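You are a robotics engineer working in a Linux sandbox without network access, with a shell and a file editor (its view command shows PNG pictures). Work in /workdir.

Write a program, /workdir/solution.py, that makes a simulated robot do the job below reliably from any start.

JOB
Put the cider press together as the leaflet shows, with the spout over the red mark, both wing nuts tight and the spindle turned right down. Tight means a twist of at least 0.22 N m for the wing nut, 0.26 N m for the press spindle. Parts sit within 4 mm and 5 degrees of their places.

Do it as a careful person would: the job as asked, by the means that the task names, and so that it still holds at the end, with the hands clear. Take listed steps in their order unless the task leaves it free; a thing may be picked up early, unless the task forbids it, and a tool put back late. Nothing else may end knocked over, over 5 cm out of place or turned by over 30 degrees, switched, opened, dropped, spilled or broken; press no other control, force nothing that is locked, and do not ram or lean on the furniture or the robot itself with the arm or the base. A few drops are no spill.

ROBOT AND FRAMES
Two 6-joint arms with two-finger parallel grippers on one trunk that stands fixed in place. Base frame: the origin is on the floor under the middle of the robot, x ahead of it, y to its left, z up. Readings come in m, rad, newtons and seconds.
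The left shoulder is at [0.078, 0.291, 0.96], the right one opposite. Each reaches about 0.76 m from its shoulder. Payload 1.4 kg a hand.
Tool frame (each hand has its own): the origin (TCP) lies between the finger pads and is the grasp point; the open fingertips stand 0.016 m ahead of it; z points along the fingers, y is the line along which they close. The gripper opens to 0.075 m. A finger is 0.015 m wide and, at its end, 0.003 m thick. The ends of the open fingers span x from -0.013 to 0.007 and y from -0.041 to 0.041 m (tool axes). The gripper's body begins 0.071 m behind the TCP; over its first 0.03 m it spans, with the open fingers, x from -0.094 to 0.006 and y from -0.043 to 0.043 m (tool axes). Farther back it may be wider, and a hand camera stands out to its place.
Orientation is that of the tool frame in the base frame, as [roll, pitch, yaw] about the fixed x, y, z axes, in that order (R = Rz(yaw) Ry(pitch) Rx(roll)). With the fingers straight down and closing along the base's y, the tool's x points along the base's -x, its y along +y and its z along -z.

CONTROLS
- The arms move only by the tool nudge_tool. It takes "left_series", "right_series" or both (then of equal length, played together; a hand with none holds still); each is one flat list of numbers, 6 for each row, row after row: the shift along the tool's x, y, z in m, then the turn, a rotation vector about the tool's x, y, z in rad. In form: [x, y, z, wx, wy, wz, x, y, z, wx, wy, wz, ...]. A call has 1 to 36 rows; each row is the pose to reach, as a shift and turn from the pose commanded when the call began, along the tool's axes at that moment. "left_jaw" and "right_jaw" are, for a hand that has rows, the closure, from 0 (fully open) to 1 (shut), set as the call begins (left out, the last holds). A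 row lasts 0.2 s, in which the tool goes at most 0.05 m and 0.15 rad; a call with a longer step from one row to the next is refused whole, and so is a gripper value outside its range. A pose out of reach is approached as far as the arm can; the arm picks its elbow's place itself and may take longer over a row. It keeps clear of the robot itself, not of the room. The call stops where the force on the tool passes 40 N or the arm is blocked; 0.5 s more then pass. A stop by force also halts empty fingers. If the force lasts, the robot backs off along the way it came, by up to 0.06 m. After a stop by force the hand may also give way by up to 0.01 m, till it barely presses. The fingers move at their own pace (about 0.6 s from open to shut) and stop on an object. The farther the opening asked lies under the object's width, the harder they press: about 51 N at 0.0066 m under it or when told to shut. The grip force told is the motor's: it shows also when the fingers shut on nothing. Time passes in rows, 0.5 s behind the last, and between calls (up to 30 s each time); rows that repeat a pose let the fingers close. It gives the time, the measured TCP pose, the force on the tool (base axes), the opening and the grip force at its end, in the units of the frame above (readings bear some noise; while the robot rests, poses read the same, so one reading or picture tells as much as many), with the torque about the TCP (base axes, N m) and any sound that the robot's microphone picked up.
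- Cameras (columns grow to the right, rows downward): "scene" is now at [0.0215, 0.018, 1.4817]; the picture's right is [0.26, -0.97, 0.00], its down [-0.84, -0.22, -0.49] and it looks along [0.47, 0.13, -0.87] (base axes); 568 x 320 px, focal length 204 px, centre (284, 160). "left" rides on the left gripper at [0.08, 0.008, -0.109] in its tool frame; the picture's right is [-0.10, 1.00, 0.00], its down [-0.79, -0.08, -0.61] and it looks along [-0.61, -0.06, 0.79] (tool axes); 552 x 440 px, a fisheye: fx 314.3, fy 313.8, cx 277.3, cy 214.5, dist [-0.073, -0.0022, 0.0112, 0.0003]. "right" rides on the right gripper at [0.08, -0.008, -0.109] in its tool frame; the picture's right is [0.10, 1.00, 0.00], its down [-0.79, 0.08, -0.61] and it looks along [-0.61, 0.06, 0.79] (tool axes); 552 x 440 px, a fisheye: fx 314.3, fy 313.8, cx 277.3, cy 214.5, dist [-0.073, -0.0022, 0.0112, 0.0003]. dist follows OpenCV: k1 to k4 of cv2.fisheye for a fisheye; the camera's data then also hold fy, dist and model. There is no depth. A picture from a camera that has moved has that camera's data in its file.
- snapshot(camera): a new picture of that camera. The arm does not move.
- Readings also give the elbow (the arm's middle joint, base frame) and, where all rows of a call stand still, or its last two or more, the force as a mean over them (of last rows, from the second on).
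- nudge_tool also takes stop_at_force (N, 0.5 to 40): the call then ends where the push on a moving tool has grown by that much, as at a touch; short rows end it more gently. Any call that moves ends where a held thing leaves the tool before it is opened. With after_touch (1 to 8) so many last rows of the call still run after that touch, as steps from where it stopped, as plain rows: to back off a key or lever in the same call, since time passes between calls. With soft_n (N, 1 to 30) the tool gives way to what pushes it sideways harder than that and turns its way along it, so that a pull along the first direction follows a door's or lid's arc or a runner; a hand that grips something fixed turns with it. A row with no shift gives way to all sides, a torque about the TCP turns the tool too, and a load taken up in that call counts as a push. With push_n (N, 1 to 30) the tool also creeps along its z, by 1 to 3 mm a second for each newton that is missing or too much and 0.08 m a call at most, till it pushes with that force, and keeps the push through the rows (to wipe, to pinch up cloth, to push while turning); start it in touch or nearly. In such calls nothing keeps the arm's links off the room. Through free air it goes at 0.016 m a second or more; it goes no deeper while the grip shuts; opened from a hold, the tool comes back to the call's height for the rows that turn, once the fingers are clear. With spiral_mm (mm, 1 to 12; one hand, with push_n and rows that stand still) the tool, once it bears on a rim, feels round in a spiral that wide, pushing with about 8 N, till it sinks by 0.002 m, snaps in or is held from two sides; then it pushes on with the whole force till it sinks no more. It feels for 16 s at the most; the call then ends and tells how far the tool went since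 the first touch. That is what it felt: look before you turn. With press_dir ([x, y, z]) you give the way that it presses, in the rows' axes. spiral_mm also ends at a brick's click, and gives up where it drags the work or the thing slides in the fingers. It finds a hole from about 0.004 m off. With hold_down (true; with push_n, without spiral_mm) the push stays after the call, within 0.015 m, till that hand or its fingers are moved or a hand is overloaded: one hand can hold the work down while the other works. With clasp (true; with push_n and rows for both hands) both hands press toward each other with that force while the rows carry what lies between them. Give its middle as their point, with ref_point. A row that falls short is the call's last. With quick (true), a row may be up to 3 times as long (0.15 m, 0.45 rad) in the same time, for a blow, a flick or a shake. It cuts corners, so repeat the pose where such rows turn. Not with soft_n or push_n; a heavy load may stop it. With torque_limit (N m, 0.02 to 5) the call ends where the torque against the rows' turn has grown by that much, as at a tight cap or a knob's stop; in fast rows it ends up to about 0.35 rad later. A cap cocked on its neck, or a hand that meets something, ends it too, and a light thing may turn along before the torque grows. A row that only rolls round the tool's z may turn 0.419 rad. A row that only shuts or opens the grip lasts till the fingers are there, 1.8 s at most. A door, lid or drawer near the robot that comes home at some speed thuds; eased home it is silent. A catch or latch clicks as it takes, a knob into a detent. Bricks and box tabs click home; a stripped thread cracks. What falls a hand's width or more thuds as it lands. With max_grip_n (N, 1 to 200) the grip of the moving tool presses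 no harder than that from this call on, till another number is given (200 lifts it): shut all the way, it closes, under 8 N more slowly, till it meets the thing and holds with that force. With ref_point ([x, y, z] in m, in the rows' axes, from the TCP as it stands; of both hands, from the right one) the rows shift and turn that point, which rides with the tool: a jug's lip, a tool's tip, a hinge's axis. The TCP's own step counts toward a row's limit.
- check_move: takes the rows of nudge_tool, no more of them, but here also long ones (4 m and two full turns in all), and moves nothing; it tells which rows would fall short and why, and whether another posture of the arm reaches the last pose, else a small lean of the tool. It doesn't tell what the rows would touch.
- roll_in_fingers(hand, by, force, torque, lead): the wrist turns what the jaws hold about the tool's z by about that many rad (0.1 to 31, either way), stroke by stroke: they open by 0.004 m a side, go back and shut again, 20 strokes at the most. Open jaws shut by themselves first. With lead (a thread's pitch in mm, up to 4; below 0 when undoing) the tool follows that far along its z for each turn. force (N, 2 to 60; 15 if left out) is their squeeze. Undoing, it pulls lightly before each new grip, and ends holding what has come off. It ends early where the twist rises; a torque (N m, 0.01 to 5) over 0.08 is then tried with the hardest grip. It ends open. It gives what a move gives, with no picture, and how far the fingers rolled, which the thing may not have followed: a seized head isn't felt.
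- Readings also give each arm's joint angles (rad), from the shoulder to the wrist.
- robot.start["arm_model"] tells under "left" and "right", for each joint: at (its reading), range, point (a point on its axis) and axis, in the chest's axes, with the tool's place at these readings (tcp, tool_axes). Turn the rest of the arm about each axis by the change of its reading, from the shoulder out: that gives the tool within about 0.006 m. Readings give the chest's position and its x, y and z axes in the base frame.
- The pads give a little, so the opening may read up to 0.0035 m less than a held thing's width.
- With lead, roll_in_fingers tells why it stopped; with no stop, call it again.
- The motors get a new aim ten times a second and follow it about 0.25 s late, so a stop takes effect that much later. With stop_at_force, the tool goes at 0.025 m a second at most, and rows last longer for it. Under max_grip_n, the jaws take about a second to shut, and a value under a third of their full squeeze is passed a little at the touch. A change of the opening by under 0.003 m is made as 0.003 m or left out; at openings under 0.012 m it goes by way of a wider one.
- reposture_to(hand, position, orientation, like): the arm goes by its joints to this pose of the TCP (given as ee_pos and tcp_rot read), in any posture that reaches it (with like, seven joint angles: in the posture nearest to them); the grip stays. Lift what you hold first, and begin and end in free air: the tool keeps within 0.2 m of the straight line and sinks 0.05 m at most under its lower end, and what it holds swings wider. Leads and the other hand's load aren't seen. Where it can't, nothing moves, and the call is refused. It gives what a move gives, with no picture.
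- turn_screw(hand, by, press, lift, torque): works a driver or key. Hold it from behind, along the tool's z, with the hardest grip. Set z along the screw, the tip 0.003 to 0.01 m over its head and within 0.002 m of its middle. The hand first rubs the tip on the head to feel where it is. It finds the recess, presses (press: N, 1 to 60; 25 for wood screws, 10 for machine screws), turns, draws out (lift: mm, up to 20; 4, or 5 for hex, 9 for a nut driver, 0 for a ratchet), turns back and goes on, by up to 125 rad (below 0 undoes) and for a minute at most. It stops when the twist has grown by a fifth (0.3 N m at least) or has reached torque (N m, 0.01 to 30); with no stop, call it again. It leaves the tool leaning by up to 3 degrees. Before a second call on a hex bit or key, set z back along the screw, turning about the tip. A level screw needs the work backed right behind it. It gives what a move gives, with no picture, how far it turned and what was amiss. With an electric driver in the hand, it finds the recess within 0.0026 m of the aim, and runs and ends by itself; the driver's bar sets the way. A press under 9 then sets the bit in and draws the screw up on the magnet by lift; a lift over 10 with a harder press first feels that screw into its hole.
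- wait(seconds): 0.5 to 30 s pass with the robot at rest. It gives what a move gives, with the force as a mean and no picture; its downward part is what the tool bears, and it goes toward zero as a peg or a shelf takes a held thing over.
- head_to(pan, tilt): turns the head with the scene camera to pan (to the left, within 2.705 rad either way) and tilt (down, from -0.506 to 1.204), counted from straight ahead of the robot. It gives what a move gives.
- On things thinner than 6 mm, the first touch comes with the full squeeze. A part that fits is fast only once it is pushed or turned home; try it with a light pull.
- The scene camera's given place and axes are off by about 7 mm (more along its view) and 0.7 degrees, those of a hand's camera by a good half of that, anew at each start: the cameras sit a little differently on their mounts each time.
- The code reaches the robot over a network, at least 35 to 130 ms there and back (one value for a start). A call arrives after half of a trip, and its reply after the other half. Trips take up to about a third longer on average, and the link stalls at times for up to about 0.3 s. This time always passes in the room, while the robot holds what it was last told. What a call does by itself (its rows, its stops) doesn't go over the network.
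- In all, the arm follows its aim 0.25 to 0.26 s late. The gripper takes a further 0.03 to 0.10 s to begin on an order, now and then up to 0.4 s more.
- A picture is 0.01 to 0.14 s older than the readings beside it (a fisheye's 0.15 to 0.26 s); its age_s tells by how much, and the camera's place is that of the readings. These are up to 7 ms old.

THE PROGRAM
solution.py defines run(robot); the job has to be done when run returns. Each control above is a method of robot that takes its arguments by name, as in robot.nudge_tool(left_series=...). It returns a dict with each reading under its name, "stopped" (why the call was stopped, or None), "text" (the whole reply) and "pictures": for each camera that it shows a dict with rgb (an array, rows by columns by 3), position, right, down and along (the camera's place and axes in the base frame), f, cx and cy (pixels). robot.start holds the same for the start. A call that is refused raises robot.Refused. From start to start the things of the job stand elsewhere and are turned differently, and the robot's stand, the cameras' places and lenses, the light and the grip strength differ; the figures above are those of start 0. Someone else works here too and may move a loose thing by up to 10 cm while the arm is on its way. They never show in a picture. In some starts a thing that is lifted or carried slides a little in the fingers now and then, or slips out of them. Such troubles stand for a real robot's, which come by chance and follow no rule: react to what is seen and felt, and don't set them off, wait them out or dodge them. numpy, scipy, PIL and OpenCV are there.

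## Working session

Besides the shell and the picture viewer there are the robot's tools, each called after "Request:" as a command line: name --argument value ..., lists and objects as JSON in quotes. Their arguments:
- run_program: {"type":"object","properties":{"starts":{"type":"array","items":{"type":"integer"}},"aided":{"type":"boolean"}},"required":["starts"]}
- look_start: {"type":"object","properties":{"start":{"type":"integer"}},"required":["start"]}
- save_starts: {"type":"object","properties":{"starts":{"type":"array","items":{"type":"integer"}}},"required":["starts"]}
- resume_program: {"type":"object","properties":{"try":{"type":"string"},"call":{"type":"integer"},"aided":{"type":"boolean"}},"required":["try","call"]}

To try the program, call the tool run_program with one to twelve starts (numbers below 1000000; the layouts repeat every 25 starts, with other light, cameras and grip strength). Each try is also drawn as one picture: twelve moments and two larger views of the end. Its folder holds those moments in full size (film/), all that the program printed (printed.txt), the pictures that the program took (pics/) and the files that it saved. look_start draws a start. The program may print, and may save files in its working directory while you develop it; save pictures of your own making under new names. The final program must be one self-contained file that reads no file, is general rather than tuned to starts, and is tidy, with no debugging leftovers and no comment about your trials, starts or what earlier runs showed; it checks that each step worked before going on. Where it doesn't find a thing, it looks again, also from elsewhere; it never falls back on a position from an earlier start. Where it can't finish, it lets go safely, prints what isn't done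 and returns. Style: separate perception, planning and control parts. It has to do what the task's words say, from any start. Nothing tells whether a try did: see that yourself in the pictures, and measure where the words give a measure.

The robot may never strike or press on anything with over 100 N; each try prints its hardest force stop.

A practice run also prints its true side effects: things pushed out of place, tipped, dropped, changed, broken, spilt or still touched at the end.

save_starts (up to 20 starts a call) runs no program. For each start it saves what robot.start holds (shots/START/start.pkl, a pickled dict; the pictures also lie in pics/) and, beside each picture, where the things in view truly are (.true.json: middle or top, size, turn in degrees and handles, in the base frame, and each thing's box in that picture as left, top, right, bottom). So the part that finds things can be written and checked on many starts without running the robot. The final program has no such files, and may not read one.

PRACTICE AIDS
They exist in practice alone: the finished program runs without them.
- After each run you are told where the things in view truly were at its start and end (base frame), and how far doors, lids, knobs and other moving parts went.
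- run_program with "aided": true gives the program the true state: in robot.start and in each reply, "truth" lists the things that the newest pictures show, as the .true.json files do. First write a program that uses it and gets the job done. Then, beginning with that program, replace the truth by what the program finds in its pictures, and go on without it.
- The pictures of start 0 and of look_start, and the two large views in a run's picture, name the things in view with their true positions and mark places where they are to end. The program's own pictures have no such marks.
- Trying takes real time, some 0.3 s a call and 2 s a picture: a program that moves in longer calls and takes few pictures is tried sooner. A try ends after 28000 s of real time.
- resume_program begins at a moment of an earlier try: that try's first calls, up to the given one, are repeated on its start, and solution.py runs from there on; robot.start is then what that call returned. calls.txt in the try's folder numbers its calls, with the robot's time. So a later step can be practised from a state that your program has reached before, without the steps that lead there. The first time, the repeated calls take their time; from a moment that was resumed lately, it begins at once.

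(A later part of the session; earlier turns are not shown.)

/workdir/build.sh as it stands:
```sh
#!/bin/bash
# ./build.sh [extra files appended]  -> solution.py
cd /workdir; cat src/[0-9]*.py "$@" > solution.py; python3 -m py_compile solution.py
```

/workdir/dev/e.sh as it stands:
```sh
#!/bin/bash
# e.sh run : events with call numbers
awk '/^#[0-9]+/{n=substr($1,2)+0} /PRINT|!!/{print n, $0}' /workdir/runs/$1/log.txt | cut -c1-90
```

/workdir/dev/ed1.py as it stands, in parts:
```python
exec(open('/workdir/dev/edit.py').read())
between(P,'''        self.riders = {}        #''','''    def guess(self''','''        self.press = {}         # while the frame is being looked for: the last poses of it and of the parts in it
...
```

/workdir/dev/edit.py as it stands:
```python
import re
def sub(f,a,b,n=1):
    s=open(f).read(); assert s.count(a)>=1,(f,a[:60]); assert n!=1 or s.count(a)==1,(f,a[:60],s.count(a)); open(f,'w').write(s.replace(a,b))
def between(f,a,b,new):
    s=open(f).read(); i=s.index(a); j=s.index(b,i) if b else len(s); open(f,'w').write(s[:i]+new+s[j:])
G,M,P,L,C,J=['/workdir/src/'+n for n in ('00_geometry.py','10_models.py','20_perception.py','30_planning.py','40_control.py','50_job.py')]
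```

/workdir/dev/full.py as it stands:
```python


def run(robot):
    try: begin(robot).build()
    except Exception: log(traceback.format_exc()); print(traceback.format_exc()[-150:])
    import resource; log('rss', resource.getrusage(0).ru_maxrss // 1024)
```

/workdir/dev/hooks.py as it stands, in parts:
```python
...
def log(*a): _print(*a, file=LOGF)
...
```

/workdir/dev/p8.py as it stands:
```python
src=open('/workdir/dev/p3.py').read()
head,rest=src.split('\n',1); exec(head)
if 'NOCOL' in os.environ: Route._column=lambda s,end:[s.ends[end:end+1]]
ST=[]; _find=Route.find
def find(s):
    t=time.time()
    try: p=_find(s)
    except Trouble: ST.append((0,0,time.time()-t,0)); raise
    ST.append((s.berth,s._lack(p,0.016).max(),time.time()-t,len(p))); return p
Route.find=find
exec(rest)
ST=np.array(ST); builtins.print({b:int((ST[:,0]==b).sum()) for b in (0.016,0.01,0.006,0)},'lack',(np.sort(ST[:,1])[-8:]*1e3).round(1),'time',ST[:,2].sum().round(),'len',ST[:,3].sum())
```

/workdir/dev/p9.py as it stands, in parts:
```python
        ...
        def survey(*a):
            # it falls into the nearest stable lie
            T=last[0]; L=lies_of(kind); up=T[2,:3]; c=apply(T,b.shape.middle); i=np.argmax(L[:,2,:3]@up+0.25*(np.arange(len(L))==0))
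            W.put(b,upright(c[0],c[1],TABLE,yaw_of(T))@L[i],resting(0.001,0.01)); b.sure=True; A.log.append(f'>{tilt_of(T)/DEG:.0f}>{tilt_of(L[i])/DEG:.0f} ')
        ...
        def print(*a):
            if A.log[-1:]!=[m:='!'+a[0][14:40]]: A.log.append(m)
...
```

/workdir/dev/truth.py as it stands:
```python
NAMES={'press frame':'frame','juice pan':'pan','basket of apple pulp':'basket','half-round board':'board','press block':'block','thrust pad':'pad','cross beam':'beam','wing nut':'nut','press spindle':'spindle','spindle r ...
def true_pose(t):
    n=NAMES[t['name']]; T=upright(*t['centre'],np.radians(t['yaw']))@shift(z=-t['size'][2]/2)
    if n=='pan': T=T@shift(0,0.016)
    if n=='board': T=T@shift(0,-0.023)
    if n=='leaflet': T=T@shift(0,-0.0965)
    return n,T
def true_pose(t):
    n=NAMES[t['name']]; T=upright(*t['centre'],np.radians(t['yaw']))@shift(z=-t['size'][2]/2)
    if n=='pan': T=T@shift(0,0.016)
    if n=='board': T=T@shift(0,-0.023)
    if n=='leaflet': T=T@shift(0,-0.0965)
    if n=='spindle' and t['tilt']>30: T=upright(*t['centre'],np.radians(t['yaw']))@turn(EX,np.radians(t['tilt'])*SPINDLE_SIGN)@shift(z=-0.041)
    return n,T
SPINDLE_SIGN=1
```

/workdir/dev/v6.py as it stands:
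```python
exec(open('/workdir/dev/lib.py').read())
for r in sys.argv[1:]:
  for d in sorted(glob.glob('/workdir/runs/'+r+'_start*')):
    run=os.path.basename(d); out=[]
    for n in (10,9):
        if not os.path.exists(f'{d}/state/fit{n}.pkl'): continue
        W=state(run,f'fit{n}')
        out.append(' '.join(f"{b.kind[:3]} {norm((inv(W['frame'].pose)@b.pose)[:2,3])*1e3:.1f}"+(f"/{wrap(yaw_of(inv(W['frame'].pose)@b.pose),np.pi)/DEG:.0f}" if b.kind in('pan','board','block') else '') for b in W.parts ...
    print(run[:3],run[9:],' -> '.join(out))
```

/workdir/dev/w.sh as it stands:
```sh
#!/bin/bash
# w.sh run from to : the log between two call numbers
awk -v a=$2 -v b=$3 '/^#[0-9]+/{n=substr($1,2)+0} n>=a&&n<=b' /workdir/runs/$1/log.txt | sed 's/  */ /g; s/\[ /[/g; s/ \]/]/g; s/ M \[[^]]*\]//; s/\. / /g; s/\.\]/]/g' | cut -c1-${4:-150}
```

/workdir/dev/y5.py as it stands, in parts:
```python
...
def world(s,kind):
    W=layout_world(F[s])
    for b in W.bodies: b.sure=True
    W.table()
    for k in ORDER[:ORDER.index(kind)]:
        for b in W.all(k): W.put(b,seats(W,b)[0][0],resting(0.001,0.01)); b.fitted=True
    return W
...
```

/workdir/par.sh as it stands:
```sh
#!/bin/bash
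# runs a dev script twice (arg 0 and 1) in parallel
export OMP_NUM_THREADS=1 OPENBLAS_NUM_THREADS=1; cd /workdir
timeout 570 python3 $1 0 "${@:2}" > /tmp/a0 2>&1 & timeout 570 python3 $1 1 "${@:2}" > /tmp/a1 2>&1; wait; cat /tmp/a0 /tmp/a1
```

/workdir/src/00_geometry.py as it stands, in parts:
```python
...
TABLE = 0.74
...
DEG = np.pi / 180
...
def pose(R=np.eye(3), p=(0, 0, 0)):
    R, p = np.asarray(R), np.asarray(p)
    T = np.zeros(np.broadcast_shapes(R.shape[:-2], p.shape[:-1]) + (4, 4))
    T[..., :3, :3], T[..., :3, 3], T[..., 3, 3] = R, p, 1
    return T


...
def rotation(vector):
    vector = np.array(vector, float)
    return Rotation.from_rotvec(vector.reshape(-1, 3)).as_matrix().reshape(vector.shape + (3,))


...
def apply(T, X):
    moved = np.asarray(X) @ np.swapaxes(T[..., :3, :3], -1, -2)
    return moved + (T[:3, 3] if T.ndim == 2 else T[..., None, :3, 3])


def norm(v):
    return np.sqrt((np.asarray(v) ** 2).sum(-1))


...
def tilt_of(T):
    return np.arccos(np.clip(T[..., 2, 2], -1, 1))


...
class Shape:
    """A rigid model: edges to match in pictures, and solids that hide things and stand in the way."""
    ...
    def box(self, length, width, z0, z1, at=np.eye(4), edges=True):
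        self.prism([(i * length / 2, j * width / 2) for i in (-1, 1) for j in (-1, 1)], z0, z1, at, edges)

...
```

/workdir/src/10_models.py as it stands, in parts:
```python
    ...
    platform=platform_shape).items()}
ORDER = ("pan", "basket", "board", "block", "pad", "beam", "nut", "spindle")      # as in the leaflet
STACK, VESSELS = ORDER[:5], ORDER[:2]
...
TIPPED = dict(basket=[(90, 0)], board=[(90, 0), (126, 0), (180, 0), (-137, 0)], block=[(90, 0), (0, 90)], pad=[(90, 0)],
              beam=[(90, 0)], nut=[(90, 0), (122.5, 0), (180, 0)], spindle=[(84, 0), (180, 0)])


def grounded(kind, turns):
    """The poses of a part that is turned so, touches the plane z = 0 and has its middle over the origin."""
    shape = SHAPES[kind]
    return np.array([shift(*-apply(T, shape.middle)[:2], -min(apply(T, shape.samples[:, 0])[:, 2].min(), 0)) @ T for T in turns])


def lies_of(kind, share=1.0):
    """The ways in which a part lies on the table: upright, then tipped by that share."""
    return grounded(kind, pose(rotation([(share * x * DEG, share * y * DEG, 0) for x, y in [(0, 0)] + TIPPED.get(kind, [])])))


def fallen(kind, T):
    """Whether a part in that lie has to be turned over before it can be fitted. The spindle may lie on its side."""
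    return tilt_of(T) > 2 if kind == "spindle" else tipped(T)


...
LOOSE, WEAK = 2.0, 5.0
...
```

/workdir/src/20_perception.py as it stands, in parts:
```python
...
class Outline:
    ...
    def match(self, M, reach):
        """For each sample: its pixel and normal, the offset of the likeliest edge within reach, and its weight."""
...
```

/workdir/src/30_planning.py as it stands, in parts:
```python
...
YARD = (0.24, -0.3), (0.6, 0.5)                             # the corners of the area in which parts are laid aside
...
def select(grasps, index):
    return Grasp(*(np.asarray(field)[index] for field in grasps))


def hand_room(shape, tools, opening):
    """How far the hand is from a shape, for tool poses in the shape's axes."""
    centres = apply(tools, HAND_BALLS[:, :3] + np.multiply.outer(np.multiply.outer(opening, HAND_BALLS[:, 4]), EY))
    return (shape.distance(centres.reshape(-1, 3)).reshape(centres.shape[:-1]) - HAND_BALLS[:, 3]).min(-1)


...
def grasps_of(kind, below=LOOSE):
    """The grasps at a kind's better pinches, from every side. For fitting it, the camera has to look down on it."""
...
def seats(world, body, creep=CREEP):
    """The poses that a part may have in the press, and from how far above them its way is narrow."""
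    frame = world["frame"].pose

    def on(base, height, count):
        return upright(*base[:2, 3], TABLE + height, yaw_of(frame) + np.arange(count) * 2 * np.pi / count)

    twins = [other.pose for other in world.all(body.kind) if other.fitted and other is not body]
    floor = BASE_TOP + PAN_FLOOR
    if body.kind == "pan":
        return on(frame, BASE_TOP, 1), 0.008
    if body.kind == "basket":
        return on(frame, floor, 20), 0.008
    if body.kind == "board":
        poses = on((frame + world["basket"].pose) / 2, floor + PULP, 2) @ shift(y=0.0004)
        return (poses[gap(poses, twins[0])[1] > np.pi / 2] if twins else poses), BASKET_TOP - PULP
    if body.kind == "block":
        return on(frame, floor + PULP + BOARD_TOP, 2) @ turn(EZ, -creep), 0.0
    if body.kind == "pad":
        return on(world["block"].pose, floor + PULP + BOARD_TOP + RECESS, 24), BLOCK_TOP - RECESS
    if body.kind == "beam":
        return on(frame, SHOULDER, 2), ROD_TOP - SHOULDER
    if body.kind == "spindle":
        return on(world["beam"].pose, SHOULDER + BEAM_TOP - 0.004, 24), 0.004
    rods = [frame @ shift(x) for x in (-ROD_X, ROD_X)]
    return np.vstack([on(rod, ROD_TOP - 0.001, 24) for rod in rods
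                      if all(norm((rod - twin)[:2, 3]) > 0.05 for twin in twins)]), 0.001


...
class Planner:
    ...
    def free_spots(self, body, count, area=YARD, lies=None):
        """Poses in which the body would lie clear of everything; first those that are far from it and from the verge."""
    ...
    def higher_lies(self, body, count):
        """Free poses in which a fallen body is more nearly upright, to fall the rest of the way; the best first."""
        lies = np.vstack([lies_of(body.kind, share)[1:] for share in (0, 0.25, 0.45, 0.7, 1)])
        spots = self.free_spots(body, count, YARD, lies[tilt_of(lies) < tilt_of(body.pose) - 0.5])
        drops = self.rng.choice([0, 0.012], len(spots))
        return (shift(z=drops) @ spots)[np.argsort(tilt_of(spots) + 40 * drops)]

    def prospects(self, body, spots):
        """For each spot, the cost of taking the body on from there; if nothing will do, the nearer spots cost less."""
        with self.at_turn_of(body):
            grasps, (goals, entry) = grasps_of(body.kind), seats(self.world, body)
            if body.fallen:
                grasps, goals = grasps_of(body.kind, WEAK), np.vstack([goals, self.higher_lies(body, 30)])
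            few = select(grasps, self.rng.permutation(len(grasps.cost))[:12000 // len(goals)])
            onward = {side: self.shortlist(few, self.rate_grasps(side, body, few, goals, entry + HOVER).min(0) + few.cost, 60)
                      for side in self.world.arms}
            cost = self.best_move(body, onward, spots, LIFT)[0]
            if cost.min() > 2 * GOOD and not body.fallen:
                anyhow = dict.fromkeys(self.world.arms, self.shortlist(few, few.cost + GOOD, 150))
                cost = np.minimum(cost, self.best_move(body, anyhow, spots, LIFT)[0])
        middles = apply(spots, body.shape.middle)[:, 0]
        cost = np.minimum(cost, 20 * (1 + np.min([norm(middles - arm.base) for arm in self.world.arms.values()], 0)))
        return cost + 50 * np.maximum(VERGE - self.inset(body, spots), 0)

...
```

```bash
cd /workdir && python3 - <<'E'
exec(open('/workdir/dev/edit.py').read())
sub(L,'''                grasps, goals = grasps_of(body.kind, WEAK), np.vstack([goals, self.higher_lies(body, 30)])
''','''                grasps, goals = grasps_of(body.kind, WEAK), np.vstack([goals, self.higher_lies(body, 30)])
                grasps = select(grasps, hand_room(TABLE_TOP, body.pose @ grasps.pose, grasps.opening) > 0)
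''')
sub(L,'''20 * (1 + np.min([norm(middles - arm.base) for arm in self.world.arms.values()], 0)))''','''20 * (1 + np.abs(reach - 0.5 * body.fallen)))''')
sub(L,'''        middles = apply(spots, body.shape.middle)[:, 0]
''','''        reach = np.min([norm(apply(spots, body.shape.middle)[:, 0] - arm.base) for arm in self.world.arms.values()], 0)
''')
sub(L,'''if nothing will do, the nearer spots cost less."""''','''if nothing will do, the handier spots cost less."""''')
sub(M,'''ORDER = ("pan"''','''TABLE_TOP = Shape(1)
TABLE_TOP.box(4, 4, 0, TABLE)
ORDER = ("pan"''')
E
./par.sh dev/p9.py board nut 3 8 5 11 | tr '|' '\n' | cut -c1-170 | grep "boa1[38]\|nut1"
```

```text
 boa180 l8>137>137 Hlbow14c2.9_8/-29 l47>62>0 l8 
 boa137 l51>34>0 l30 
 nut123 l12>90>90 r15>55>0 r30 
 nut180 r8>123>123 Hrnuw40c2.7^7/29 l10>63>90 l8>40>0 l15
 boa180 l15>126>126 Hlbow14c2.8_3/-1 l14>63>90 l8>23>0 l8 
 boa137 Hlbow14c3.3^6/51 l51>34>0 l8 
 nut123 r20>90>0 r22 
 nut180 r15>123>123 r5>81>90 r8>55>0 r22
 boa180 r38>137>137 r49>34>0 l38 
 boa137 Hrbow14c2.9^3/57 r49>62>0 l30 
 nut123 l5>90>0 l15 
 nut180 r0>123>180 l0>123>123 r18>63>90 r22>23>0 l15
 boa180 l15>126>126 r14>63>90 r15>23>0 r38 
 boa137 r54>62>0 r45 
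 nut123 l32>45>0 l22 
 nut180 l15>126>123 r18>55>0 r30
```

```bash
cd /workdir && cat > dev/w6.py <<'E'
import re,glob,sys
for f in sorted(sum((glob.glob(f'/workdir/runs/{r}_start*/log.txt') for r in sys.argv[1:]),[])):
    L=open(f).read().split('\n'); pin=None; hist=[]
    for i,l in enumerate(L):
        m=re.match(r'#(\d+) (\d+)s (.) n(\d+) \[([^\]]*)\]',l)
        if m:
            if "'jaw': 1.0" in l: pin=(int(m[1]),int(m[2])); hist=[]
            else: hist.append((int(m[4]),round(sum(float(x)**2 for x in m[5].split())**.5),re.findall(r'in row (\d+)',l)))
            last=m
        if 'PRINT' in l and 'slipped' in l: print(f.split('/')[3].replace('start',''),l.split()[4],'#'+last[1],f'{int(last[2])-pin[1]}s',[(a,b) for a,b,_ in hist][-4:],hist[-1][2])
E
python3 dev/w6.py 021 022 027 029 030 031 034
```

```text
021_101 block #169 2s [(6, 29)] ['6']
021_106 block #133 2s [(6, 29)] ['5']
021_107 basket #76 11s [(6, 30), (18, 307)] ['7']
021_107 beam #228 5s [(6, 29), (18, 356)] ['5']
021_108 pan #54 2s [(6, 30)] ['6']
021_116 beam #190 7s [(6, 30), (14, 206)] ['5']
022_115 pad #214 2s [(6, 30)] ['6']
022_118 board #143 7s [(6, 30), (16, 234)] ['5']
027_136 pad #230 4s [(6, 30), (24, 425)] ['4']
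027_144 pad #265 5s [(6, 29), (20, 393)] ['4']
029_157 block #171 5s [(6, 30), (17, 283)] ['5']
030_161 pad #319 2s [(6, 30)] ['5']
030_161 spindle #869 5s [(6, 29), (21, 267)] ['5']
030_172 basket #76 6s [(6, 30), (15, 211)] ['7']
030_173 pan #42 14s [(6, 30), (30, 334)] ['7']
030_173 basket #113 2s [(6, 30)] ['6']
031_197 pan #47 13s [(6, 30), (32, 278)] ['6']
034_202 board #160 5s [(6, 31), (23, 177)] ['7']
034_207 spindle #683 6s [(6, 30), (36, 325)] ['8']
034_207 spindle #727 6s [(6, 29), (27, 395)] ['8']
034_211 spindle #842 2s [(6, 29)] ['6']
034_217 spindle #868 2s [(6, 29)] ['5']
034_219 board #160 2s [(6, 29)] ['6']
034_219 beam #291 3s [(6, 30)] ['6']
```

```bash
cd /workdir && ./par.sh dev/p8.py 11 12 13 14 15 16 18 19 20 21 22 23 24 | cut -c1-220
```

```text
11 early Hlspw9c2.9_2/13 |pan l22|early Hlspw9c2.9_1/-2 |bas l23|boa r45|boa l8|blo l15|pad l45|bea l38|nut r30|nut r45l22|spi Hlspw9c3.0^19/15 Hlspw9c2.4_7/66 l39 36s sim 369s
13 pan l15|bas l30|boa r0|boa r23|blo Hrblw44c1.8_5/9 l8(10s)|pad r15|bea l8|nut r15|nut r30|spi r16 25s sim 272s
15 pan l8(8s)|bas l23|boa l8|boa l23|blo r8l15|pad l38|bea l22|nut r38|nut l45|spi Hlspw9c2.9_5/9 Hlspw9c2.6^16/39 Hlspw14c0.9^9/38 Hlspw14c0.9^5/44 l26(13s) 34s sim 370s
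18 pan l22|bas l23|boa l22|boa r22|blo Hrblw44c1.3^5/-18 r23|pad r22|bea r38|nut r22|nut l45|spi Hlspw9c2.8^14/40 l39 29s sim 295s
20 pan l22|bas l22|boa l22|boa l30|blo l0|pad l8|bea l22|nut l8l15|nut l15|spi Hlspw9c2.5_6/-68 l39 25s sim 287s
22 pan l8|bas l30|boa r38|boa r30l38|blo l8|pad r15l15|bea l23|nut l30|nut l22|spi Hlspw9c2.9^15/-15 Hlspw14c1.1^17/48 Hlspw14c1.0^3/25 Hlspw14c1.0^2/19 l26(14s) 32s sim 377s
24 pan l15|bas l22|boa l8|boa r38|blo r30l8|pad l8|bea l0|nut l8|nut l15|spi Hlspw14c1.0^3/54 l24 23s sim 304s
rss 245
{0.016: 192, 0.01: 5, 0.006: 0, 0: 0} lack [-0.2 -0.2 -0.1 -0.   0.5  0.5  1.1  1.9] time 103.0 len 29019.0
12 pan l8|bas l22|boa l0|boa l0|blo r0l15|pad l22|bea l22|nut r30|nut r8l15|spi r23l39 23s sim 346s
14 pan l15|bas l8|boa r22r22|boa r0r30|blo r22|pad l0|bea l0|nut l15|nut l30|spi l22 20s sim 303s
16 pan l15|bas l38|boa l8|boa l8|blo l15|pad l22|bea r30l23|nut r38|nut r0l15|spi r40l30 20s sim 356s
19 pan l8l23|bas l30|boa l8|boa r8l7|blo l15|pad l15|bea Hlbew32c2.0^13/36 l30|nut l30|nut l38|spi Hrspw9c2.7^16/16 l22 21s sim 343s
21 pan l22|bas l30|boa r30|boa r22|blo r30|pad l15|bea r45|nut r22|nut r45|spi Hlspw9c2.7_12/27 l26 21s sim 283s
23 pan l8(15s)|bas Hlbaw7c0.5_9/26 l30|boa l23|boa l8|blo Hrblw44c1.0^20/67 l30|pad l30|bea l30|nut r30|nut r0l15|spi Hrspw9c2.4^13/34 l46 44s sim 378s
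rss 403
{0.016: 179, 0.01: 2, 0.006: 1, 0: 0} lack [-0.2 -0.1 -0.1 -0.1 -0.1  0.2  0.5  0.5] time 92.0 len 26577.0
```

```bash
cd /workdir
rm -rf old/src_036; cp -r src old/src_036; rm -rf runs/031_*/pics; ./build.sh dev/hooks.py dev/full.py; df -h . | tail -1
```

```text
/dev/vda        252G  7.0G   75G   9% /
```

Request:
run_program --starts '[220,221,223,224,226,234,235,236,241,242]' --aided true

```text
start 220: the program ran to its end; ended at 1364 s after 683 calls; force stops 0; side effects: none; picture: runs/036_start220/film.png
truly, at the start (base frame, m): press frame middle [0.355, 0.245, 0.844], turned -90.0 degrees; juice pan middle [0.396, 0.541, 0.752], turned -30.0 degrees; basket of apple pulp middle [0.61, 0.366, 0.785], turned -35.0 degrees; half-round board middle [0.457, -0.047, 0.756], turned -44.0 degrees; half-round board middle [0.431, -0.162, 0.756], turned 103.0 degrees; press block middle [0.322, 0.02, 0.751], turned 35.0 degrees; thrust pad middle [0.281, -0.069, 0.751], turned -18.0 degrees; cross beam middle [0.211, 0.139, 0.749], turned 100.0 degrees; wing nut middle [0.19, -0.069, 0.75], turned 50.0 degrees; wing nut middle [0.339, -0.083, 0.75], turned -112.0 degrees; press spindle middle [0.513, 0.174, 0.751], turned -109.0 degrees; spindle rest middle [0.513, 0.108, 0.757], turned -105.0 degrees
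truly, at the end (base frame, m): press frame middle [0.355, 0.245, 0.844], turned -90.0 degrees; juice pan middle [0.339, 0.245, 0.778], turned -90.0 degrees; basket of apple pulp middle [0.355, 0.245, 0.815], turned -61.0 degrees; half-round board middle [0.38, 0.245, 0.858], turned -91.0 degrees; half-round board middle [0.331, 0.245, 0.858], turned 89.0 degrees; press block middle [0.356, 0.245, 0.885], turned 92.0 degrees; thrust pad middle [0.356, 0.246, 0.901], turned -16.0 degrees; cross beam middle [0.356, 0.246, 0.931], turned 90.0 degrees; wing nut middle [0.355, 0.347, 0.95], turned 90.0 degrees; wing nut middle [0.355, 0.143, 0.95], turned -91.0 degrees; press spindle middle [0.356, 0.246, 0.954], turned -24.0 degrees
The press is put together, and both nuts and the spindle are tight.

start 221: the program ran to its end; ended at 2296 s after 1138 calls; force stops 0; side effects: none; picture: runs/036_start221/film.png
truly, at the start (base frame, m): press frame middle [0.461, 0.074, 0.844], turned -91.0 degrees; juice pan middle [0.411, 0.329, 0.752], turned -84.0 degrees; basket of apple pulp middle [0.655, 0.267, 0.785], turned -54.0 degrees; half-round board middle [0.427, -0.296, 0.756], turned -134.0 degrees; half-round board middle [0.581, -0.238, 0.756], turned -25.0 degrees; press block middle [0.56, -0.386, 0.751], turned -97.0 degrees; thrust pad middle [0.332, -0.106, 0.751], turned 51.0 degrees; cross beam middle [0.531, -0.137, 0.749], turned 6.0 degrees; wing nut middle [0.323, -0.317, 0.75], turned -24.0 degrees; wing nut middle [0.502, -0.316, 0.75], turned 89.0 degrees; press spindle middle [0.62, 0.094, 0.751], turned 146.0 degrees
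truly, at the end (base frame, m): press frame middle [0.46, 0.074, 0.844], turned -91.0 degrees; juice pan middle [0.445, 0.073, 0.778], turned -91.0 degrees; basket of apple pulp middle [0.46, 0.075, 0.815], turned -84.0 degrees; half-round board middle [0.484, 0.076, 0.858], turned -92.0 degrees; half-round board middle [0.435, 0.075, 0.858], turned 88.0 degrees; press block middle [0.459, 0.075, 0.885], turned -88.0 degrees; thrust pad middle [0.46, 0.074, 0.901], turned 58.0 degrees; cross beam middle [0.46, 0.073, 0.931], turned 89.0 degrees; wing nut middle [0.462, 0.176, 0.95], turned 88.0 degrees; wing nut middle [0.459, -0.028, 0.95], turned 149.0 degrees; press spindle middle [0.46, 0.073, 0.954], turned -30.0 degrees
The press is put together, and both nuts and the spindle are tight.

start 223: the program ran to its end; ended at 1752 s after 910 calls; force stops 0; side effects: none; picture: runs/036_start223/film.png
truly, at the start (base frame, m): press frame middle [0.463, 0.13, 0.844], turned -93.0 degrees; juice pan middle [0.407, 0.439, 0.752], turned -127.0 degrees; basket of apple pulp middle [0.712, 0.209, 0.785], turned 134.0 degrees; half-round board middle [0.382, -0.114, 0.756], turned -3.0 degrees; half-round board middle [0.316, 0.242, 0.756], turned -114.0 degrees; press block middle [0.641, -0.26, 0.751], turned 169.0 degrees; thrust pad middle [0.405, -0.19, 0.751], turned 41.0 degrees; cross beam middle [0.409, -0.05, 0.749], turned 0.0 degrees; wing nut middle [0.571, -0.206, 0.75], turned -82.0 degrees; wing nut middle [0.541, -0.317, 0.75], turned 131.0 degrees; press spindle middle [0.624, -0.07, 0.751], turned -124.0 degrees; spindle rest middle [0.608, 0.065, 0.757], turned -90.0 degrees
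truly, at the end (base frame, m): press frame middle [0.463, 0.13, 0.844], turned -93.0 degrees; juice pan middle [0.448, 0.131, 0.778], turned -93.0 degrees; basket of apple pulp middle [0.463, 0.13, 0.815], turned 136.0 degrees; half-round board middle [0.439, 0.131, 0.858], turned 87.0 degrees; half-round board middle [0.488, 0.13, 0.858], turned -93.0 degrees; press block middle [0.464, 0.13, 0.885], turned 89.0 degrees; thrust pad middle [0.465, 0.13, 0.901], turned 33.0 degrees; cross beam middle [0.463, 0.131, 0.931], turned -93.0 degrees; wing nut middle [0.468, 0.232, 0.95], turned 23.0 degrees; wing nut middle [0.458, 0.029, 0.95], turned 149.0 degrees; press spindle middle [0.463, 0.131, 0.954], turned -56.0 degrees
The press is put together, and both nuts and the spindle are tight.

start 224: the program ran to its end; ended at 1419 s after 680 calls; force stops 0; side effects: none; picture: runs/036_start224/film.png
truly, at the start (base frame, m): press frame middle [0.339, 0.25, 0.844], turned -87.0 degrees; juice pan middle [0.3, 0.579, 0.752], turned -34.0 degrees; basket of apple pulp middle [0.581, 0.438, 0.785], turned -103.0 degrees; half-round board middle [0.249, -0.18, 0.756], turned -39.0 degrees; half-round board middle [0.5, -0.14, 0.756], turned 65.0 degrees; press block middle [0.556, -0.025, 0.751], turned -12.0 degrees; thrust pad middle [0.215, -0.064, 0.751], turned 6.0 degrees; cross beam middle [0.411, 0.072, 0.749], turned -3.0 degrees; wing nut middle [0.213, 0.063, 0.75], turned 148.0 degrees; wing nut middle [0.263, -0.006, 0.75], turned 4.0 degrees; press spindle middle [0.528, 0.285, 0.751], turned 124.0 degrees; spindle rest middle [0.508, 0.165, 0.757], turned -90.0 degrees
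truly, at the end (base frame, m): press frame middle [0.339, 0.25, 0.844], turned -87.0 degrees; juice pan middle [0.325, 0.249, 0.778], turned -87.0 degrees; basket of apple pulp middle [0.339, 0.25, 0.815], turned -143.0 degrees; half-round board middle [0.362, 0.251, 0.858], turned -88.0 degrees; half-round board middle [0.315, 0.248, 0.858], turned 93.0 degrees; press block middle [0.337, 0.25, 0.885], turned 94.0 degrees; thrust pad middle [0.337, 0.251, 0.901], turned 8.0 degrees; cross beam middle [0.339, 0.25, 0.931], turned -88.0 degrees; wing nut middle [0.334, 0.352, 0.95], turned 122.0 degrees; wing nut middle [0.344, 0.148, 0.95], turned 48.0 degrees; press spindle middle [0.339, 0.25, 0.954], turned -27.0 degrees
The press is put together, and both nuts and the spindle are tight.

start 226: the program ran to its end; ended at 1485 s after 732 calls; force stops 0; side effects: none; picture: runs/036_start226/film.png
truly, at the start (base frame, m): press frame middle [0.4, 0.233, 0.844], turned -88.0 degrees; juice pan middle [0.351, 0.551, 0.752], turned 26.0 degrees; basket of apple pulp middle [0.593, 0.341, 0.785], turned 11.0 degrees; half-round board middle [0.243, 0.014, 0.756], turned -16.0 degrees; half-round board middle [0.28, -0.145, 0.756], turned -128.0 degrees; press block middle [0.43, -0.074, 0.751], turned -56.0 degrees; thrust pad middle [0.459, -0.157, 0.751], turned 153.0 degrees; cross beam middle [0.44, 0.012, 0.749], turned 3.0 degrees; wing nut middle [0.283, -0.292, 0.75], turned -16.0 degrees; wing nut middle [0.521, -0.135, 0.75], turned -60.0 degrees; press spindle middle [0.639, -0.005, 0.752], turned -119.0 degrees; spindle rest middle [0.558, 0.115, 0.757], turned -90.0 degrees
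truly, at the end (base frame, m): press frame middle [0.4, 0.233, 0.844], turned -88.0 degrees; juice pan middle [0.383, 0.232, 0.778], turned -88.0 degrees; basket of apple pulp middle [0.4, 0.232, 0.815], turned 25.0 degrees; half-round board middle [0.375, 0.232, 0.858], turned 91.0 degrees; half-round board middle [0.424, 0.234, 0.858], turned -89.0 degrees; press block middle [0.397, 0.234, 0.885], turned -86.0 degrees; thrust pad middle [0.397, 0.233, 0.901], turned 155.0 degrees; cross beam middle [0.4, 0.234, 0.931], turned -87.0 degrees; wing nut middle [0.396, 0.335, 0.95], turned 75.0 degrees; wing nut middle [0.404, 0.131, 0.95], turned -52.0 degrees; press spindle middle [0.4, 0.234, 0.954], turned -57.0 degrees
The press is put together, and both nuts and the spindle are tight.

start 234: the program ran to its end; ended at 1572 s after 761 calls; force stops 0; side effects: none; picture: runs/036_start234/film.png
truly, at the start (base frame, m): press frame middle [0.386, 0.227, 0.844], turned -86.0 degrees; juice pan middle [0.404, 0.579, 0.752], turned -143.0 degrees; basket of apple pulp middle [0.639, 0.429, 0.785], turned -125.0 degrees; half-round board middle [0.27, -0.171, 0.756], turned -107.0 degrees; half-round board middle [0.432, -0.1, 0.756], turned -167.0 degrees; press block middle [0.589, -0.065, 0.751], turned -178.0 degrees; thrust pad middle [0.247, -0.006, 0.751], turned -142.0 degrees; cross beam middle [0.416, 0.007, 0.749], turned 4.0 degrees; wing nut middle [0.477, -0.267, 0.75], turned 103.0 degrees; wing nut middle [0.329, -0.081, 0.75], turned -110.0 degrees; press spindle middle [0.596, 0.034, 0.751], turned 78.0 degrees
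truly, at the end (base frame, m): press frame middle [0.386, 0.227, 0.844], turned -86.0 degrees; juice pan middle [0.37, 0.227, 0.778], turned -87.0 degrees; basket of apple pulp middle [0.387, 0.227, 0.815], turned 175.0 degrees; half-round board middle [0.409, 0.23, 0.858], turned -87.0 degrees; half-round board middle [0.363, 0.224, 0.858], turned 94.0 degrees; press block middle [0.384, 0.228, 0.885], turned -85.0 degrees; thrust pad middle [0.385, 0.228, 0.901], turned -137.0 degrees; cross beam middle [0.385, 0.226, 0.931], turned -86.0 degrees; wing nut middle [0.393, 0.125, 0.95], turned 138.0 degrees; wing nut middle [0.379, 0.329, 0.95], turned -89.0 degrees; press spindle middle [0.385, 0.226, 0.954], turned -33.0 degrees
The press is put together, and both nuts and the spindle are tight.

start 235: the program ran to its end; ended at 1714 s after 855 calls; force stops 0; side effects: none; picture: runs/036_start235/film.png
truly, at the start (base frame, m): press frame middle [0.455, 0.195, 0.844], turned -90.0 degrees; juice pan middle [0.419, 0.463, 0.752], turned 119.0 degrees; basket of apple pulp middle [0.663, 0.314, 0.785], turned -61.0 degrees; half-round board middle [0.319, -0.073, 0.756], turned -149.0 degrees; half-round board middle [0.308, 0.091, 0.756], turned -113.0 degrees; press block middle [0.471, -0.086, 0.751], turned -106.0 degrees; thrust pad middle [0.481, -0.268, 0.751], turned -72.0 degrees; cross beam middle [0.554, 0.033, 0.749], turned 177.0 degrees; wing nut middle [0.332, -0.24, 0.75], turned 76.0 degrees; wing nut middle [0.527, -0.161, 0.75], turned -57.0 degrees; press spindle middle [0.655, -0.05, 0.751], turned 97.0 degrees; spindle rest middle [0.608, 0.115, 0.757], turned -90.0 degrees
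truly, at the end (base frame, m): press frame middle [0.455, 0.195, 0.844], turned -90.0 degrees; juice pan middle [0.439, 0.195, 0.778], turned -90.0 degrees; basket of apple pulp middle [0.457, 0.195, 0.815], turned -81.0 degrees; half-round board middle [0.432, 0.194, 0.858], turned 89.0 degrees; half-round board middle [0.481, 0.195, 0.858], turned -91.0 degrees; press block middle [0.455, 0.195, 0.885], turned -88.0 degrees; thrust pad middle [0.456, 0.194, 0.901], turned 108.0 degrees; cross beam middle [0.455, 0.195, 0.931], turned 90.0 degrees; wing nut middle [0.455, 0.093, 0.95], turned 31.0 degrees; wing nut middle [0.455, 0.297, 0.95], turned 59.0 degrees; press spindle middle [0.455, 0.195, 0.954], turned -61.0 degrees
The press is put together, and both nuts and the spindle are tight.

start 236: the program ran to its end; ended at 1916 s after 981 calls; force stops 0; side effects: none; picture: runs/036_start236/film.png
truly, at the start (base frame, m): press frame middle [0.49, 0.092, 0.844], turned -93.0 degrees; juice pan middle [0.373, 0.41, 0.752], turned -19.0 degrees; basket of apple pulp middle [0.57, 0.326, 0.785], turned 12.0 degrees; half-round board middle [0.518, -0.335, 0.756], turned -172.0 degrees; half-round board middle [0.334, -0.079, 0.756], turned -67.0 degrees; press block middle [0.335, 0.033, 0.751], turned 99.0 degrees; thrust pad middle [0.346, -0.282, 0.751], turned 94.0 degrees; cross beam middle [0.526, -0.106, 0.749], turned 169.0 degrees; wing nut middle [0.507, -0.256, 0.75], turned 44.0 degrees; wing nut middle [0.67, -0.324, 0.75], turned -42.0 degrees; press spindle middle [0.685, 0.095, 0.751], turned 96.0 degrees; spindle rest middle [0.676, 0.038, 0.757], turned -94.0 degrees
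truly, at the end (base frame, m): press frame middle [0.49, 0.092, 0.844], turned -93.0 degrees; juice pan middle [0.475, 0.092, 0.778], turned -93.0 degrees; basket of apple pulp middle [0.49, 0.093, 0.815], turned -36.0 degrees; half-round board middle [0.466, 0.092, 0.858], turned 87.0 degrees; half-round board middle [0.514, 0.092, 0.858], turned -94.0 degrees; press block middle [0.489, 0.093, 0.885], turned 90.0 degrees; thrust pad middle [0.488, 0.094, 0.901], turned 102.0 degrees; cross beam middle [0.49, 0.092, 0.931], turned 87.0 degrees; wing nut middle [0.485, -0.01, 0.95], turned 146.0 degrees; wing nut middle [0.495, 0.194, 0.95], turned 86.0 degrees; press spindle middle [0.49, 0.092, 0.954], turned -54.0 degrees
The press is put together, and both nuts and the spindle are tight.

start 241: the program ran to its end; ended at 1834 s after 903 calls; force stops 0; side effects: none; picture: runs/036_start241/film.png
truly, at the start (base frame, m): press frame middle [0.455, 0.198, 0.844], turned -88.0 degrees; juice pan middle [0.431, 0.478, 0.752], turned -133.0 degrees; basket of apple pulp middle [0.7, 0.354, 0.785], turned 6.0 degrees; half-round board middle [0.321, -0.131, 0.756], turned 22.0 degrees; half-round board middle [0.35, -0.025, 0.756], turned 130.0 degrees; press block middle [0.442, -0.054, 0.751], turned -2.0 degrees; thrust pad middle [0.317, -0.201, 0.751], turned -95.0 degrees; cross beam middle [0.602, -0.116, 0.749], turned 74.0 degrees; wing nut middle [0.313, -0.311, 0.75], turned 38.0 degrees; wing nut middle [0.486, -0.197, 0.75], turned -72.0 degrees; press spindle middle [0.568, -0.003, 0.751], turned -103.0 degrees; spindle rest middle [0.608, 0.115, 0.757], turned -90.0 degrees
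truly, at the end (base frame, m): press frame middle [0.455, 0.197, 0.844], turned -88.0 degrees; juice pan middle [0.437, 0.198, 0.778], turned -89.0 degrees; basket of apple pulp middle [0.455, 0.198, 0.815], turned -16.0 degrees; half-round board middle [0.43, 0.197, 0.858], turned 90.0 degrees; half-round board middle [0.479, 0.2, 0.858], turned -88.0 degrees; press block middle [0.455, 0.197, 0.885], turned 94.0 degrees; thrust pad middle [0.454, 0.196, 0.901], turned -96.0 degrees; cross beam middle [0.454, 0.197, 0.931], turned -88.0 degrees; wing nut middle [0.451, 0.299, 0.95], turned 152.0 degrees; wing nut middle [0.458, 0.095, 0.95], turned -56.0 degrees; press spindle middle [0.454, 0.197, 0.954], turned 42.0 degrees
The press is put together, and both nuts and the spindle are tight.

start 242: the program ran to its end; ended at 1783 s after 897 calls; force stops 0; side effects: none; picture: runs/036_start242/film.png
truly, at the start (base frame, m): press frame middle [0.47, 0.136, 0.844], turned -91.0 degrees; juice pan middle [0.441, 0.454, 0.752], turned -139.0 degrees; basket of apple pulp middle [0.731, 0.381, 0.785], turned -85.0 degrees; half-round board middle [0.302, 0.08, 0.756], turned 83.0 degrees; half-round board middle [0.32, -0.118, 0.756], turned -178.0 degrees; press block middle [0.635, -0.207, 0.751], turned -63.0 degrees; thrust pad middle [0.608, -0.129, 0.751], turned 23.0 degrees; cross beam middle [0.485, -0.033, 0.749], turned 0.0 degrees; wing nut middle [0.522, -0.275, 0.75], turned 178.0 degrees; wing nut middle [0.343, -0.205, 0.75], turned -42.0 degrees; press spindle middle [0.445, -0.11, 0.751], turned 176.0 degrees; spindle rest middle [0.608, 0.065, 0.757], turned -90.0 degrees
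truly, at the end (base frame, m): press frame middle [0.47, 0.135, 0.844], turned -90.0 degrees; juice pan middle [0.453, 0.136, 0.778], turned -91.0 degrees; basket of apple pulp middle [0.469, 0.136, 0.815], turned -126.0 degrees; half-round board middle [0.445, 0.135, 0.858], turned 89.0 degrees; half-round board middle [0.492, 0.137, 0.858], turned -91.0 degrees; press block middle [0.469, 0.137, 0.885], turned -89.0 degrees; thrust pad middle [0.468, 0.137, 0.901], turned 45.0 degrees; cross beam middle [0.47, 0.135, 0.931], turned -90.0 degrees; wing nut middle [0.47, 0.237, 0.95], turned 135.0 degrees; wing nut middle [0.47, 0.033, 0.95], turned -146.0 degrees; press spindle middle [0.47, 0.135, 0.954], turned -25.0 degrees
The press is put together, and both nuts and the spindle are tight.
```

```bash
cd /workdir; python3 dev/v6.py 036 | cut -c1-200; for s in 220 221 223 224 226 234 235 236 241 242; do echo "$s: $(dev/e.sh 036_start$s | grep PRINT | grep -v 'put together' | sed 's/PRINT Trying again: the //' | tr '\n' ';' | cut -c1-420)"; done; grep -h "inspect\|straighten" runs/036_start226/log.txt | cut -c1-130
```

```text
036 220 blo 1.5/-2 pad 2.1 -> pan 0.3/-1 bas 0.2 boa 2.7/-0 boa 1.6/-1 blo 1.4/1 pad 1.9
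036 221 blo 0.1/-2 pad 1.5 -> pan 2.4/-1 bas 1.1 boa 2.4/-0 boa 1.2/-0 blo 1.1/3 pad 0.3
036 223 blo 1.9/-2 pad 3.1 -> pan 0.8/0 bas 0.5 boa 1.5/0 boa 1.3/0 blo 1.1/2 pad 2.2
036 224 blo 1.9/-2 pad 2.4 -> pan 2.5/1 bas 0.2 boa 1.4/0 boa 0.1/-0 blo 1.8/1 pad 2.3
036 226 blo 2.3/-2 pad 2.1 -> pan 1.0/-0 bas 0.9 boa 0.3/-1 boa 1.9/-0 blo 2.6/2 pad 3.0
036 234 blo 2.1/-2 pad 1.5 -> pan 0.9/0 bas 0.8 boa 2.9/0 boa 0.6/0 blo 2.5/2 pad 2.1
036 235 blo 0.5/-2 pad 1.6 -> pan 0.6/-0 bas 1.3 boa 2.2/-1 boa 1.0/-0 blo 0.2/2 pad 0.8
036 236 blo 2.1/-2 pad 3.7 -> pan 2.6/-1 bas 0.9 boa 2.3/-1 boa 0.1/0 blo 2.0/3 pad 3.5
036 241 blo 0.8/-2 pad 1.2 -> pan 1.7/-0 bas 0.4 boa 1.3/-2 boa 2.1/-0 blo 0.1/2 pad 1.1
036 242 blo 1.7/-2 pad 1.9 -> pan 0.4/-1 bas 1.0 boa 1.9/-1 boa 2.1/-1 blo 1.1/1 pad 2.2
220: 
221: 190 block slipped out of the fingers.;585 nut slipped out of the fingers.;613 nut isn't where it should be.;638 nut isn't where it should be.;713 nut isn't where it should be.;765 nut isn't where it should be.;971 spindle slipped out of the fingers.;
223: 175 block isn't where it should be.;
224: 
226: 190 block isn't where it should be.;
234: 63 basket isn't where it should be.;252 beam slipped out of the fingers.;433 nut isn't where it should be.;
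235: 527 PRINT Trying again: a pose is out of the left arm's reach.;
236: 49 spindle isn't where it should be.;187 board slipped out of the fingers.;757 spindle calls for another grasp.;
241: 31 pan isn't where it should be.;38 pan isn't where it should be.;102 PRINT Trying again: a pose is out of the left arm's reach.;263 beam calls for another grasp.;
242: 271 nut isn't where it should be.;701 spindle calls for another grasp.;
> straighten basket True [ 0.5  0.6 29.9] yaw -90 tilt 0.1 TRUE [ 1  1 30] yaw 113 tilt 0 
> straighten basket True [ 1.2  0.2 30.5] yaw -91 tilt 0.1 TRUE [ 1  1 30] yaw 113 tilt 0 
> straighten basket True [ 1.   0.1 30.5] yaw -92 tilt 0.1 TRUE [ 1  1 30] yaw 113 tilt 0 
> straighten board True [  1.2   0.5 102. ] yaw -0 tilt 0.1 TRUE [  1   1 102] yaw 0 tilt 0 
> straighten board True [ -0.1  -0.6 102.3] yaw 180 tilt 0.1 TRUE [ -1  -1 102] yaw 180 tilt 0 
> straighten block True [ -0.2  -2.3 134.4] yaw -2 tilt 0.2 TRUE [ -1  -2 134] yaw -2 tilt 0 
> straighten block True [ -0.8  -2.6 134.7] yaw 1 tilt 0.1 TRUE [ -1  -3 134] yaw 1 tilt 0 
```

```bash
cd /workdir && python3 - <<'E'
exec(open('/workdir/dev/edit.py').read())
sub(L,'''return on(world["block"].pose, floor''','''return on((frame + world["block"].pose) / 2, floor''')
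E
dev/w.sh 036_start221 560 800 125 | grep -v "^#\|see#\|line_up" | head -90
```

```text
> let_go nut [323.3 26 0.8] yaw 61 tilt 0.2 TRUE [323 29 0] yaw 63 tilt 0 
> transfer nut r w40 lean 45 final True 
PRINT Trying again: the nut slipped out of the fingers.
> search #590 right FLPBBRBBBSPNn [42 -32 103] (2s)
> search #592 right FLPBBRBBBSPNN [41 -19 102] 
== saved survey592 call 592
> survey done at 1044s real 1342 cpu 180 
> righting nut from 123 r w40 lean 25 to 55 
!! let_go: the nut isn't where it should be
PRINT Trying again: the nut isn't where it should be.
> search #617 right FLPBBRBBBSPNn [50 -37 104] (2s)
> search #619 right FLPBBRBBBSPNN [43 -30 99] 
== saved survey619 call 619
> survey done at 1094s real 1384 cpu 191 
> righting nut from 123 r w40 lean 18 to 55 
!! let_go: the nut isn't where it should be
PRINT Trying again: the nut isn't where it should be.
> search #642 right FLPBBRBBBSPN [42 -25 106] (2s)
> search #644 right FLPBBRBBBSPN [43 -40 102] (2s)
> search #646 right FLPBBRBBBSPN [52 -30 103] (2s)
> search #648 right FLPBBRBBBSPN [42 -49 108] (2s)
> search #650 right FLPBBRBBBSPN [49 -15 105] (2s)
> search #653 left FLPBBRBBBSPNn [62 38 105] (9s)
> search #655 left FLPBBRBBBSPNn [62 12 106] (4s)
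> search #657 left FLPBBRBBBSPN [62 20 113] (8s)
> search #659 left FLPBBRBBBSPNn [22 13 105] (8s)
> search #661 left FLPBBRBBBSPNn [17 24 103] (4s)
> search #663 left FLPBBRBBBSPNn [30 14 99] (11s)
> search #666 right FLPBBRBBBSPNn [20 -26 100] (5s)
> search #668 right FLPBBRBBBSPNn [16 -19 105] (11s)
> search #670 right FLPBBRBBBSPNN [58 -38 107] (2s)
== saved survey670 call 670
> survey done at 1279s real 1569 cpu 274 
> righting nut from 122 NONE 
> haul nut r w40 lean 10 c3.0 drag [-10.4 0.4 0] -12.2 (3s)
> haul nut [348.3 71.9 13.5] yaw 145 tilt 121.7 TRUE [354 78 -2] yaw 150 tilt 0 
> righting nut from 122 NONE 
> haul nut r w40 lean 9 c3.0 drag [-13 7.2 0] -19.6 (3s)
> haul nut [346.4 66.8 13.5] yaw 126 tilt 122.4 TRUE [353 68 -2] yaw 125 tilt 0 
> righting nut from 123 r w40 lean 10 to 63 
!! let_go: the nut isn't where it should be
PRINT Trying again: the nut isn't where it should be.
> search #717 right FLPBBRBBBSPN [52 -27 108] (2s)
> search #719 right FLPBBRBBBSPN [56 -35 104] (2s)
> search #721 right FLPBBRBBBSPN [42 -28 101] (2s)
> search #723 right FLPBBRBBBSPNn [39 -15 102] (2s)
> search #725 right FLPBBRBBBSPNN [62 -19 104] 
== saved survey725 call 725
> survey done at 1386s real 1668 cpu 303 
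> righting nut from 122 r w40 lean 10 to 81 
> let_go nut [347.6 -10.4 9.5] yaw -59 tilt 81.4 TRUE [333 -17 -2] yaw -71 tilt 0 
> search #747 right FLPBBRBBBSPNn [36 -23 105] (2s)
> search #749 right FLPBBRBBBSPNN [43 -30 102] 
== saved survey749 call 749
> survey done at 1436s real 1709 cpu 312 
> righting nut from 122 r w40 lean 40 to 45 
!! let_go: the nut isn't where it should be
PRINT Trying again: the nut isn't where it should be.
> search #769 right FLPBBRBBBSPNn [41 -37 104] (2s)
> search #771 right FLPBBRBBBSPNN [44 -23 107] 
== saved survey771 call 771
> survey done at 1480s real 1743 cpu 319 
> transfer nut r w40 lean 0 final False (2s)
> let_go nut [234.4 -35.7 0.4] yaw 167 tilt 0.2 TRUE [234 -35 0] yaw 168 tilt 0 
> transfer nut l w40 lean 30 final True 
```

```bash
cd /workdir && python3 - <<'E'
exec(open('/workdir/dev/edit.py').read())
sub(M,'''spindle=[(84, 0), (180, 0)])
''','''spindle=[(84, 0), (180, 0)])

# From up to so many degrees a part falls back into a lie from which it can be fitted.
RIGHTS_ITSELF = dict(basket=38, board=55, block=55, pad=41, beam=50, nut=43, spindle=128)
''')
between(M,'def lies_of(kind, share','def fallen','''def lies_of(kind, most=180):
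    """The ways in which a part lies on the table: upright, then tipped, by so many degrees at the most."""
    turns = [(x, y, 0) for x, y in [(0, 0)] + TIPPED.get(kind, [])]
    return grounded(kind, pose(rotation(np.clip(turns, -most, most) * DEG)))


''')
between(L,'''        lies = np.vstack([lies_of(body.kind, share)[1:]''','''        drops = ''','''        lies = np.vstack([lies_of(body.kind, share * RIGHTS_ITSELF[body.kind])[1:] for share in (0, 0.55, 0.8, 1, np.inf)])
        spots = self.free_spots(body, count, YARD, lies[tilt_of(lies) < tilt_of(body.pose) - 0.6])
''')
E
grep -n "fallen" src/*.py | cut -c1-150; sed -i 's/+0.25\*(np.arange(len(L))==0))/+0.25*(np.arange(len(L))==(kind=="spindle")))/' dev/p9.py; ./par.sh dev/p9.py board nut spindle pad 3 8 5 11 | tr '|' '\n' | cut -c1-170
```

```text
src/10_models.py:196:def fallen(kind, T):
src/10_models.py:202:    return lies_of(kind)[~fallen(kind, lies_of(kind))]
src/20_perception.py:267:    def fallen(self):
src/20_perception.py:268:        return fallen(self.kind, self.pose)
src/30_planning.py:302:            lies = (lies_of if fallen(body.kind, self.world.place_of(body)) else usual_lies_of)(body.kind)
src/30_planning.py:312:        """Free poses in which a fallen body is more nearly upright, to fall the rest of the way; the best first."""
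src/30_planning.py:322:            if body.fallen:
src/30_planning.py:329:            if cost.min() > 2 * GOOD and not body.fallen:
src/30_planning.py:333:        cost = np.minimum(cost, 20 * (1 + np.abs(reach - 0.5 * body.fallen)))
src/30_planning.py:357:        """The move that leaves a fallen body most nearly upright; None if there is none."""
src/50_job.py:323:        righted = body.fallen
3 boa90 l45>0>0 l8 
 boa126 l55>44>0 l22 
 boa180 l8>137>137 Hlbow14c2.9_8/-29 l47>30>0 l8 
 boa137 l49>44>0 l22 
 nut90 r45>0>0 l15 
 nut123 Hlnuw40c2.7^15/-61 l32>43>0 r30 
 nut180 r8>123>180 r8>123>180 r0>123>123 Hrnuw40c2.8^15/-67 r32>43>0 r30 
 spi180 l30>128>84 l13l39 
 pad90 Hrpaw30c0.4^10/22 r21>33>0 l30
5 boa90 l15>30>0 l8 
 boa126 l37>30>0 l8 
 boa180 l0>137>137 Hlbow14c3.1_2/-61 l47>30>0 l8 
 boa137 l49>30>0 l8 
 nut90 l38>24>0 l8 
 nut123 Hlnuw40c2.7^7/38 l33>43>0 l15 
 nut180 l8>123>180 r8>123>123 Hrnuw40c2.8_9/59 r32>43>0 r22 
 spi180 l30>102>180 r45>102>84 l32 
 pad90 l38>23>0 l0
8 boa90 l8>30>0 l8 
 boa126 l50>30>0 l8 
 boa180 r8>126>126 Hlbow14c3.0^11/41 l39>30>0 l22 
 boa137 Hrbow14c2.9_10/-65 Hlbow14c3.1^4/-55 l54>30>0 l7 
 nut90 l30>24>0 l15 
 nut123 Hrnuw40c2.8_7/47 r33>43>0 l7 
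 nut180 r8>123>180 r15>123>180 r8>123>180 r0>123>180 r0>123>180 r8>123>123 r32>43>0 r22XXX 
 spi180 r45>102>84 l24 
 pad90 l38>33>0 l0
11 boa90 r23>30>0 r38 
 boa126 r39>30>0 l8 
 boa180 l7>126>126 l42>30>0 l8 
 boa137 l51>44>0 l22 
 nut90 Hlnuw40c1.2_6/-13 r8>34>0 r30 
 nut123 r40>43>0 r30 
 nut180 l0>123>123 Hlnuw40c2.7_8/-62 l32>43>0 l22 
 spi180 l22>128>84 l14l26 
 pad90 l30>33>0 l15
```

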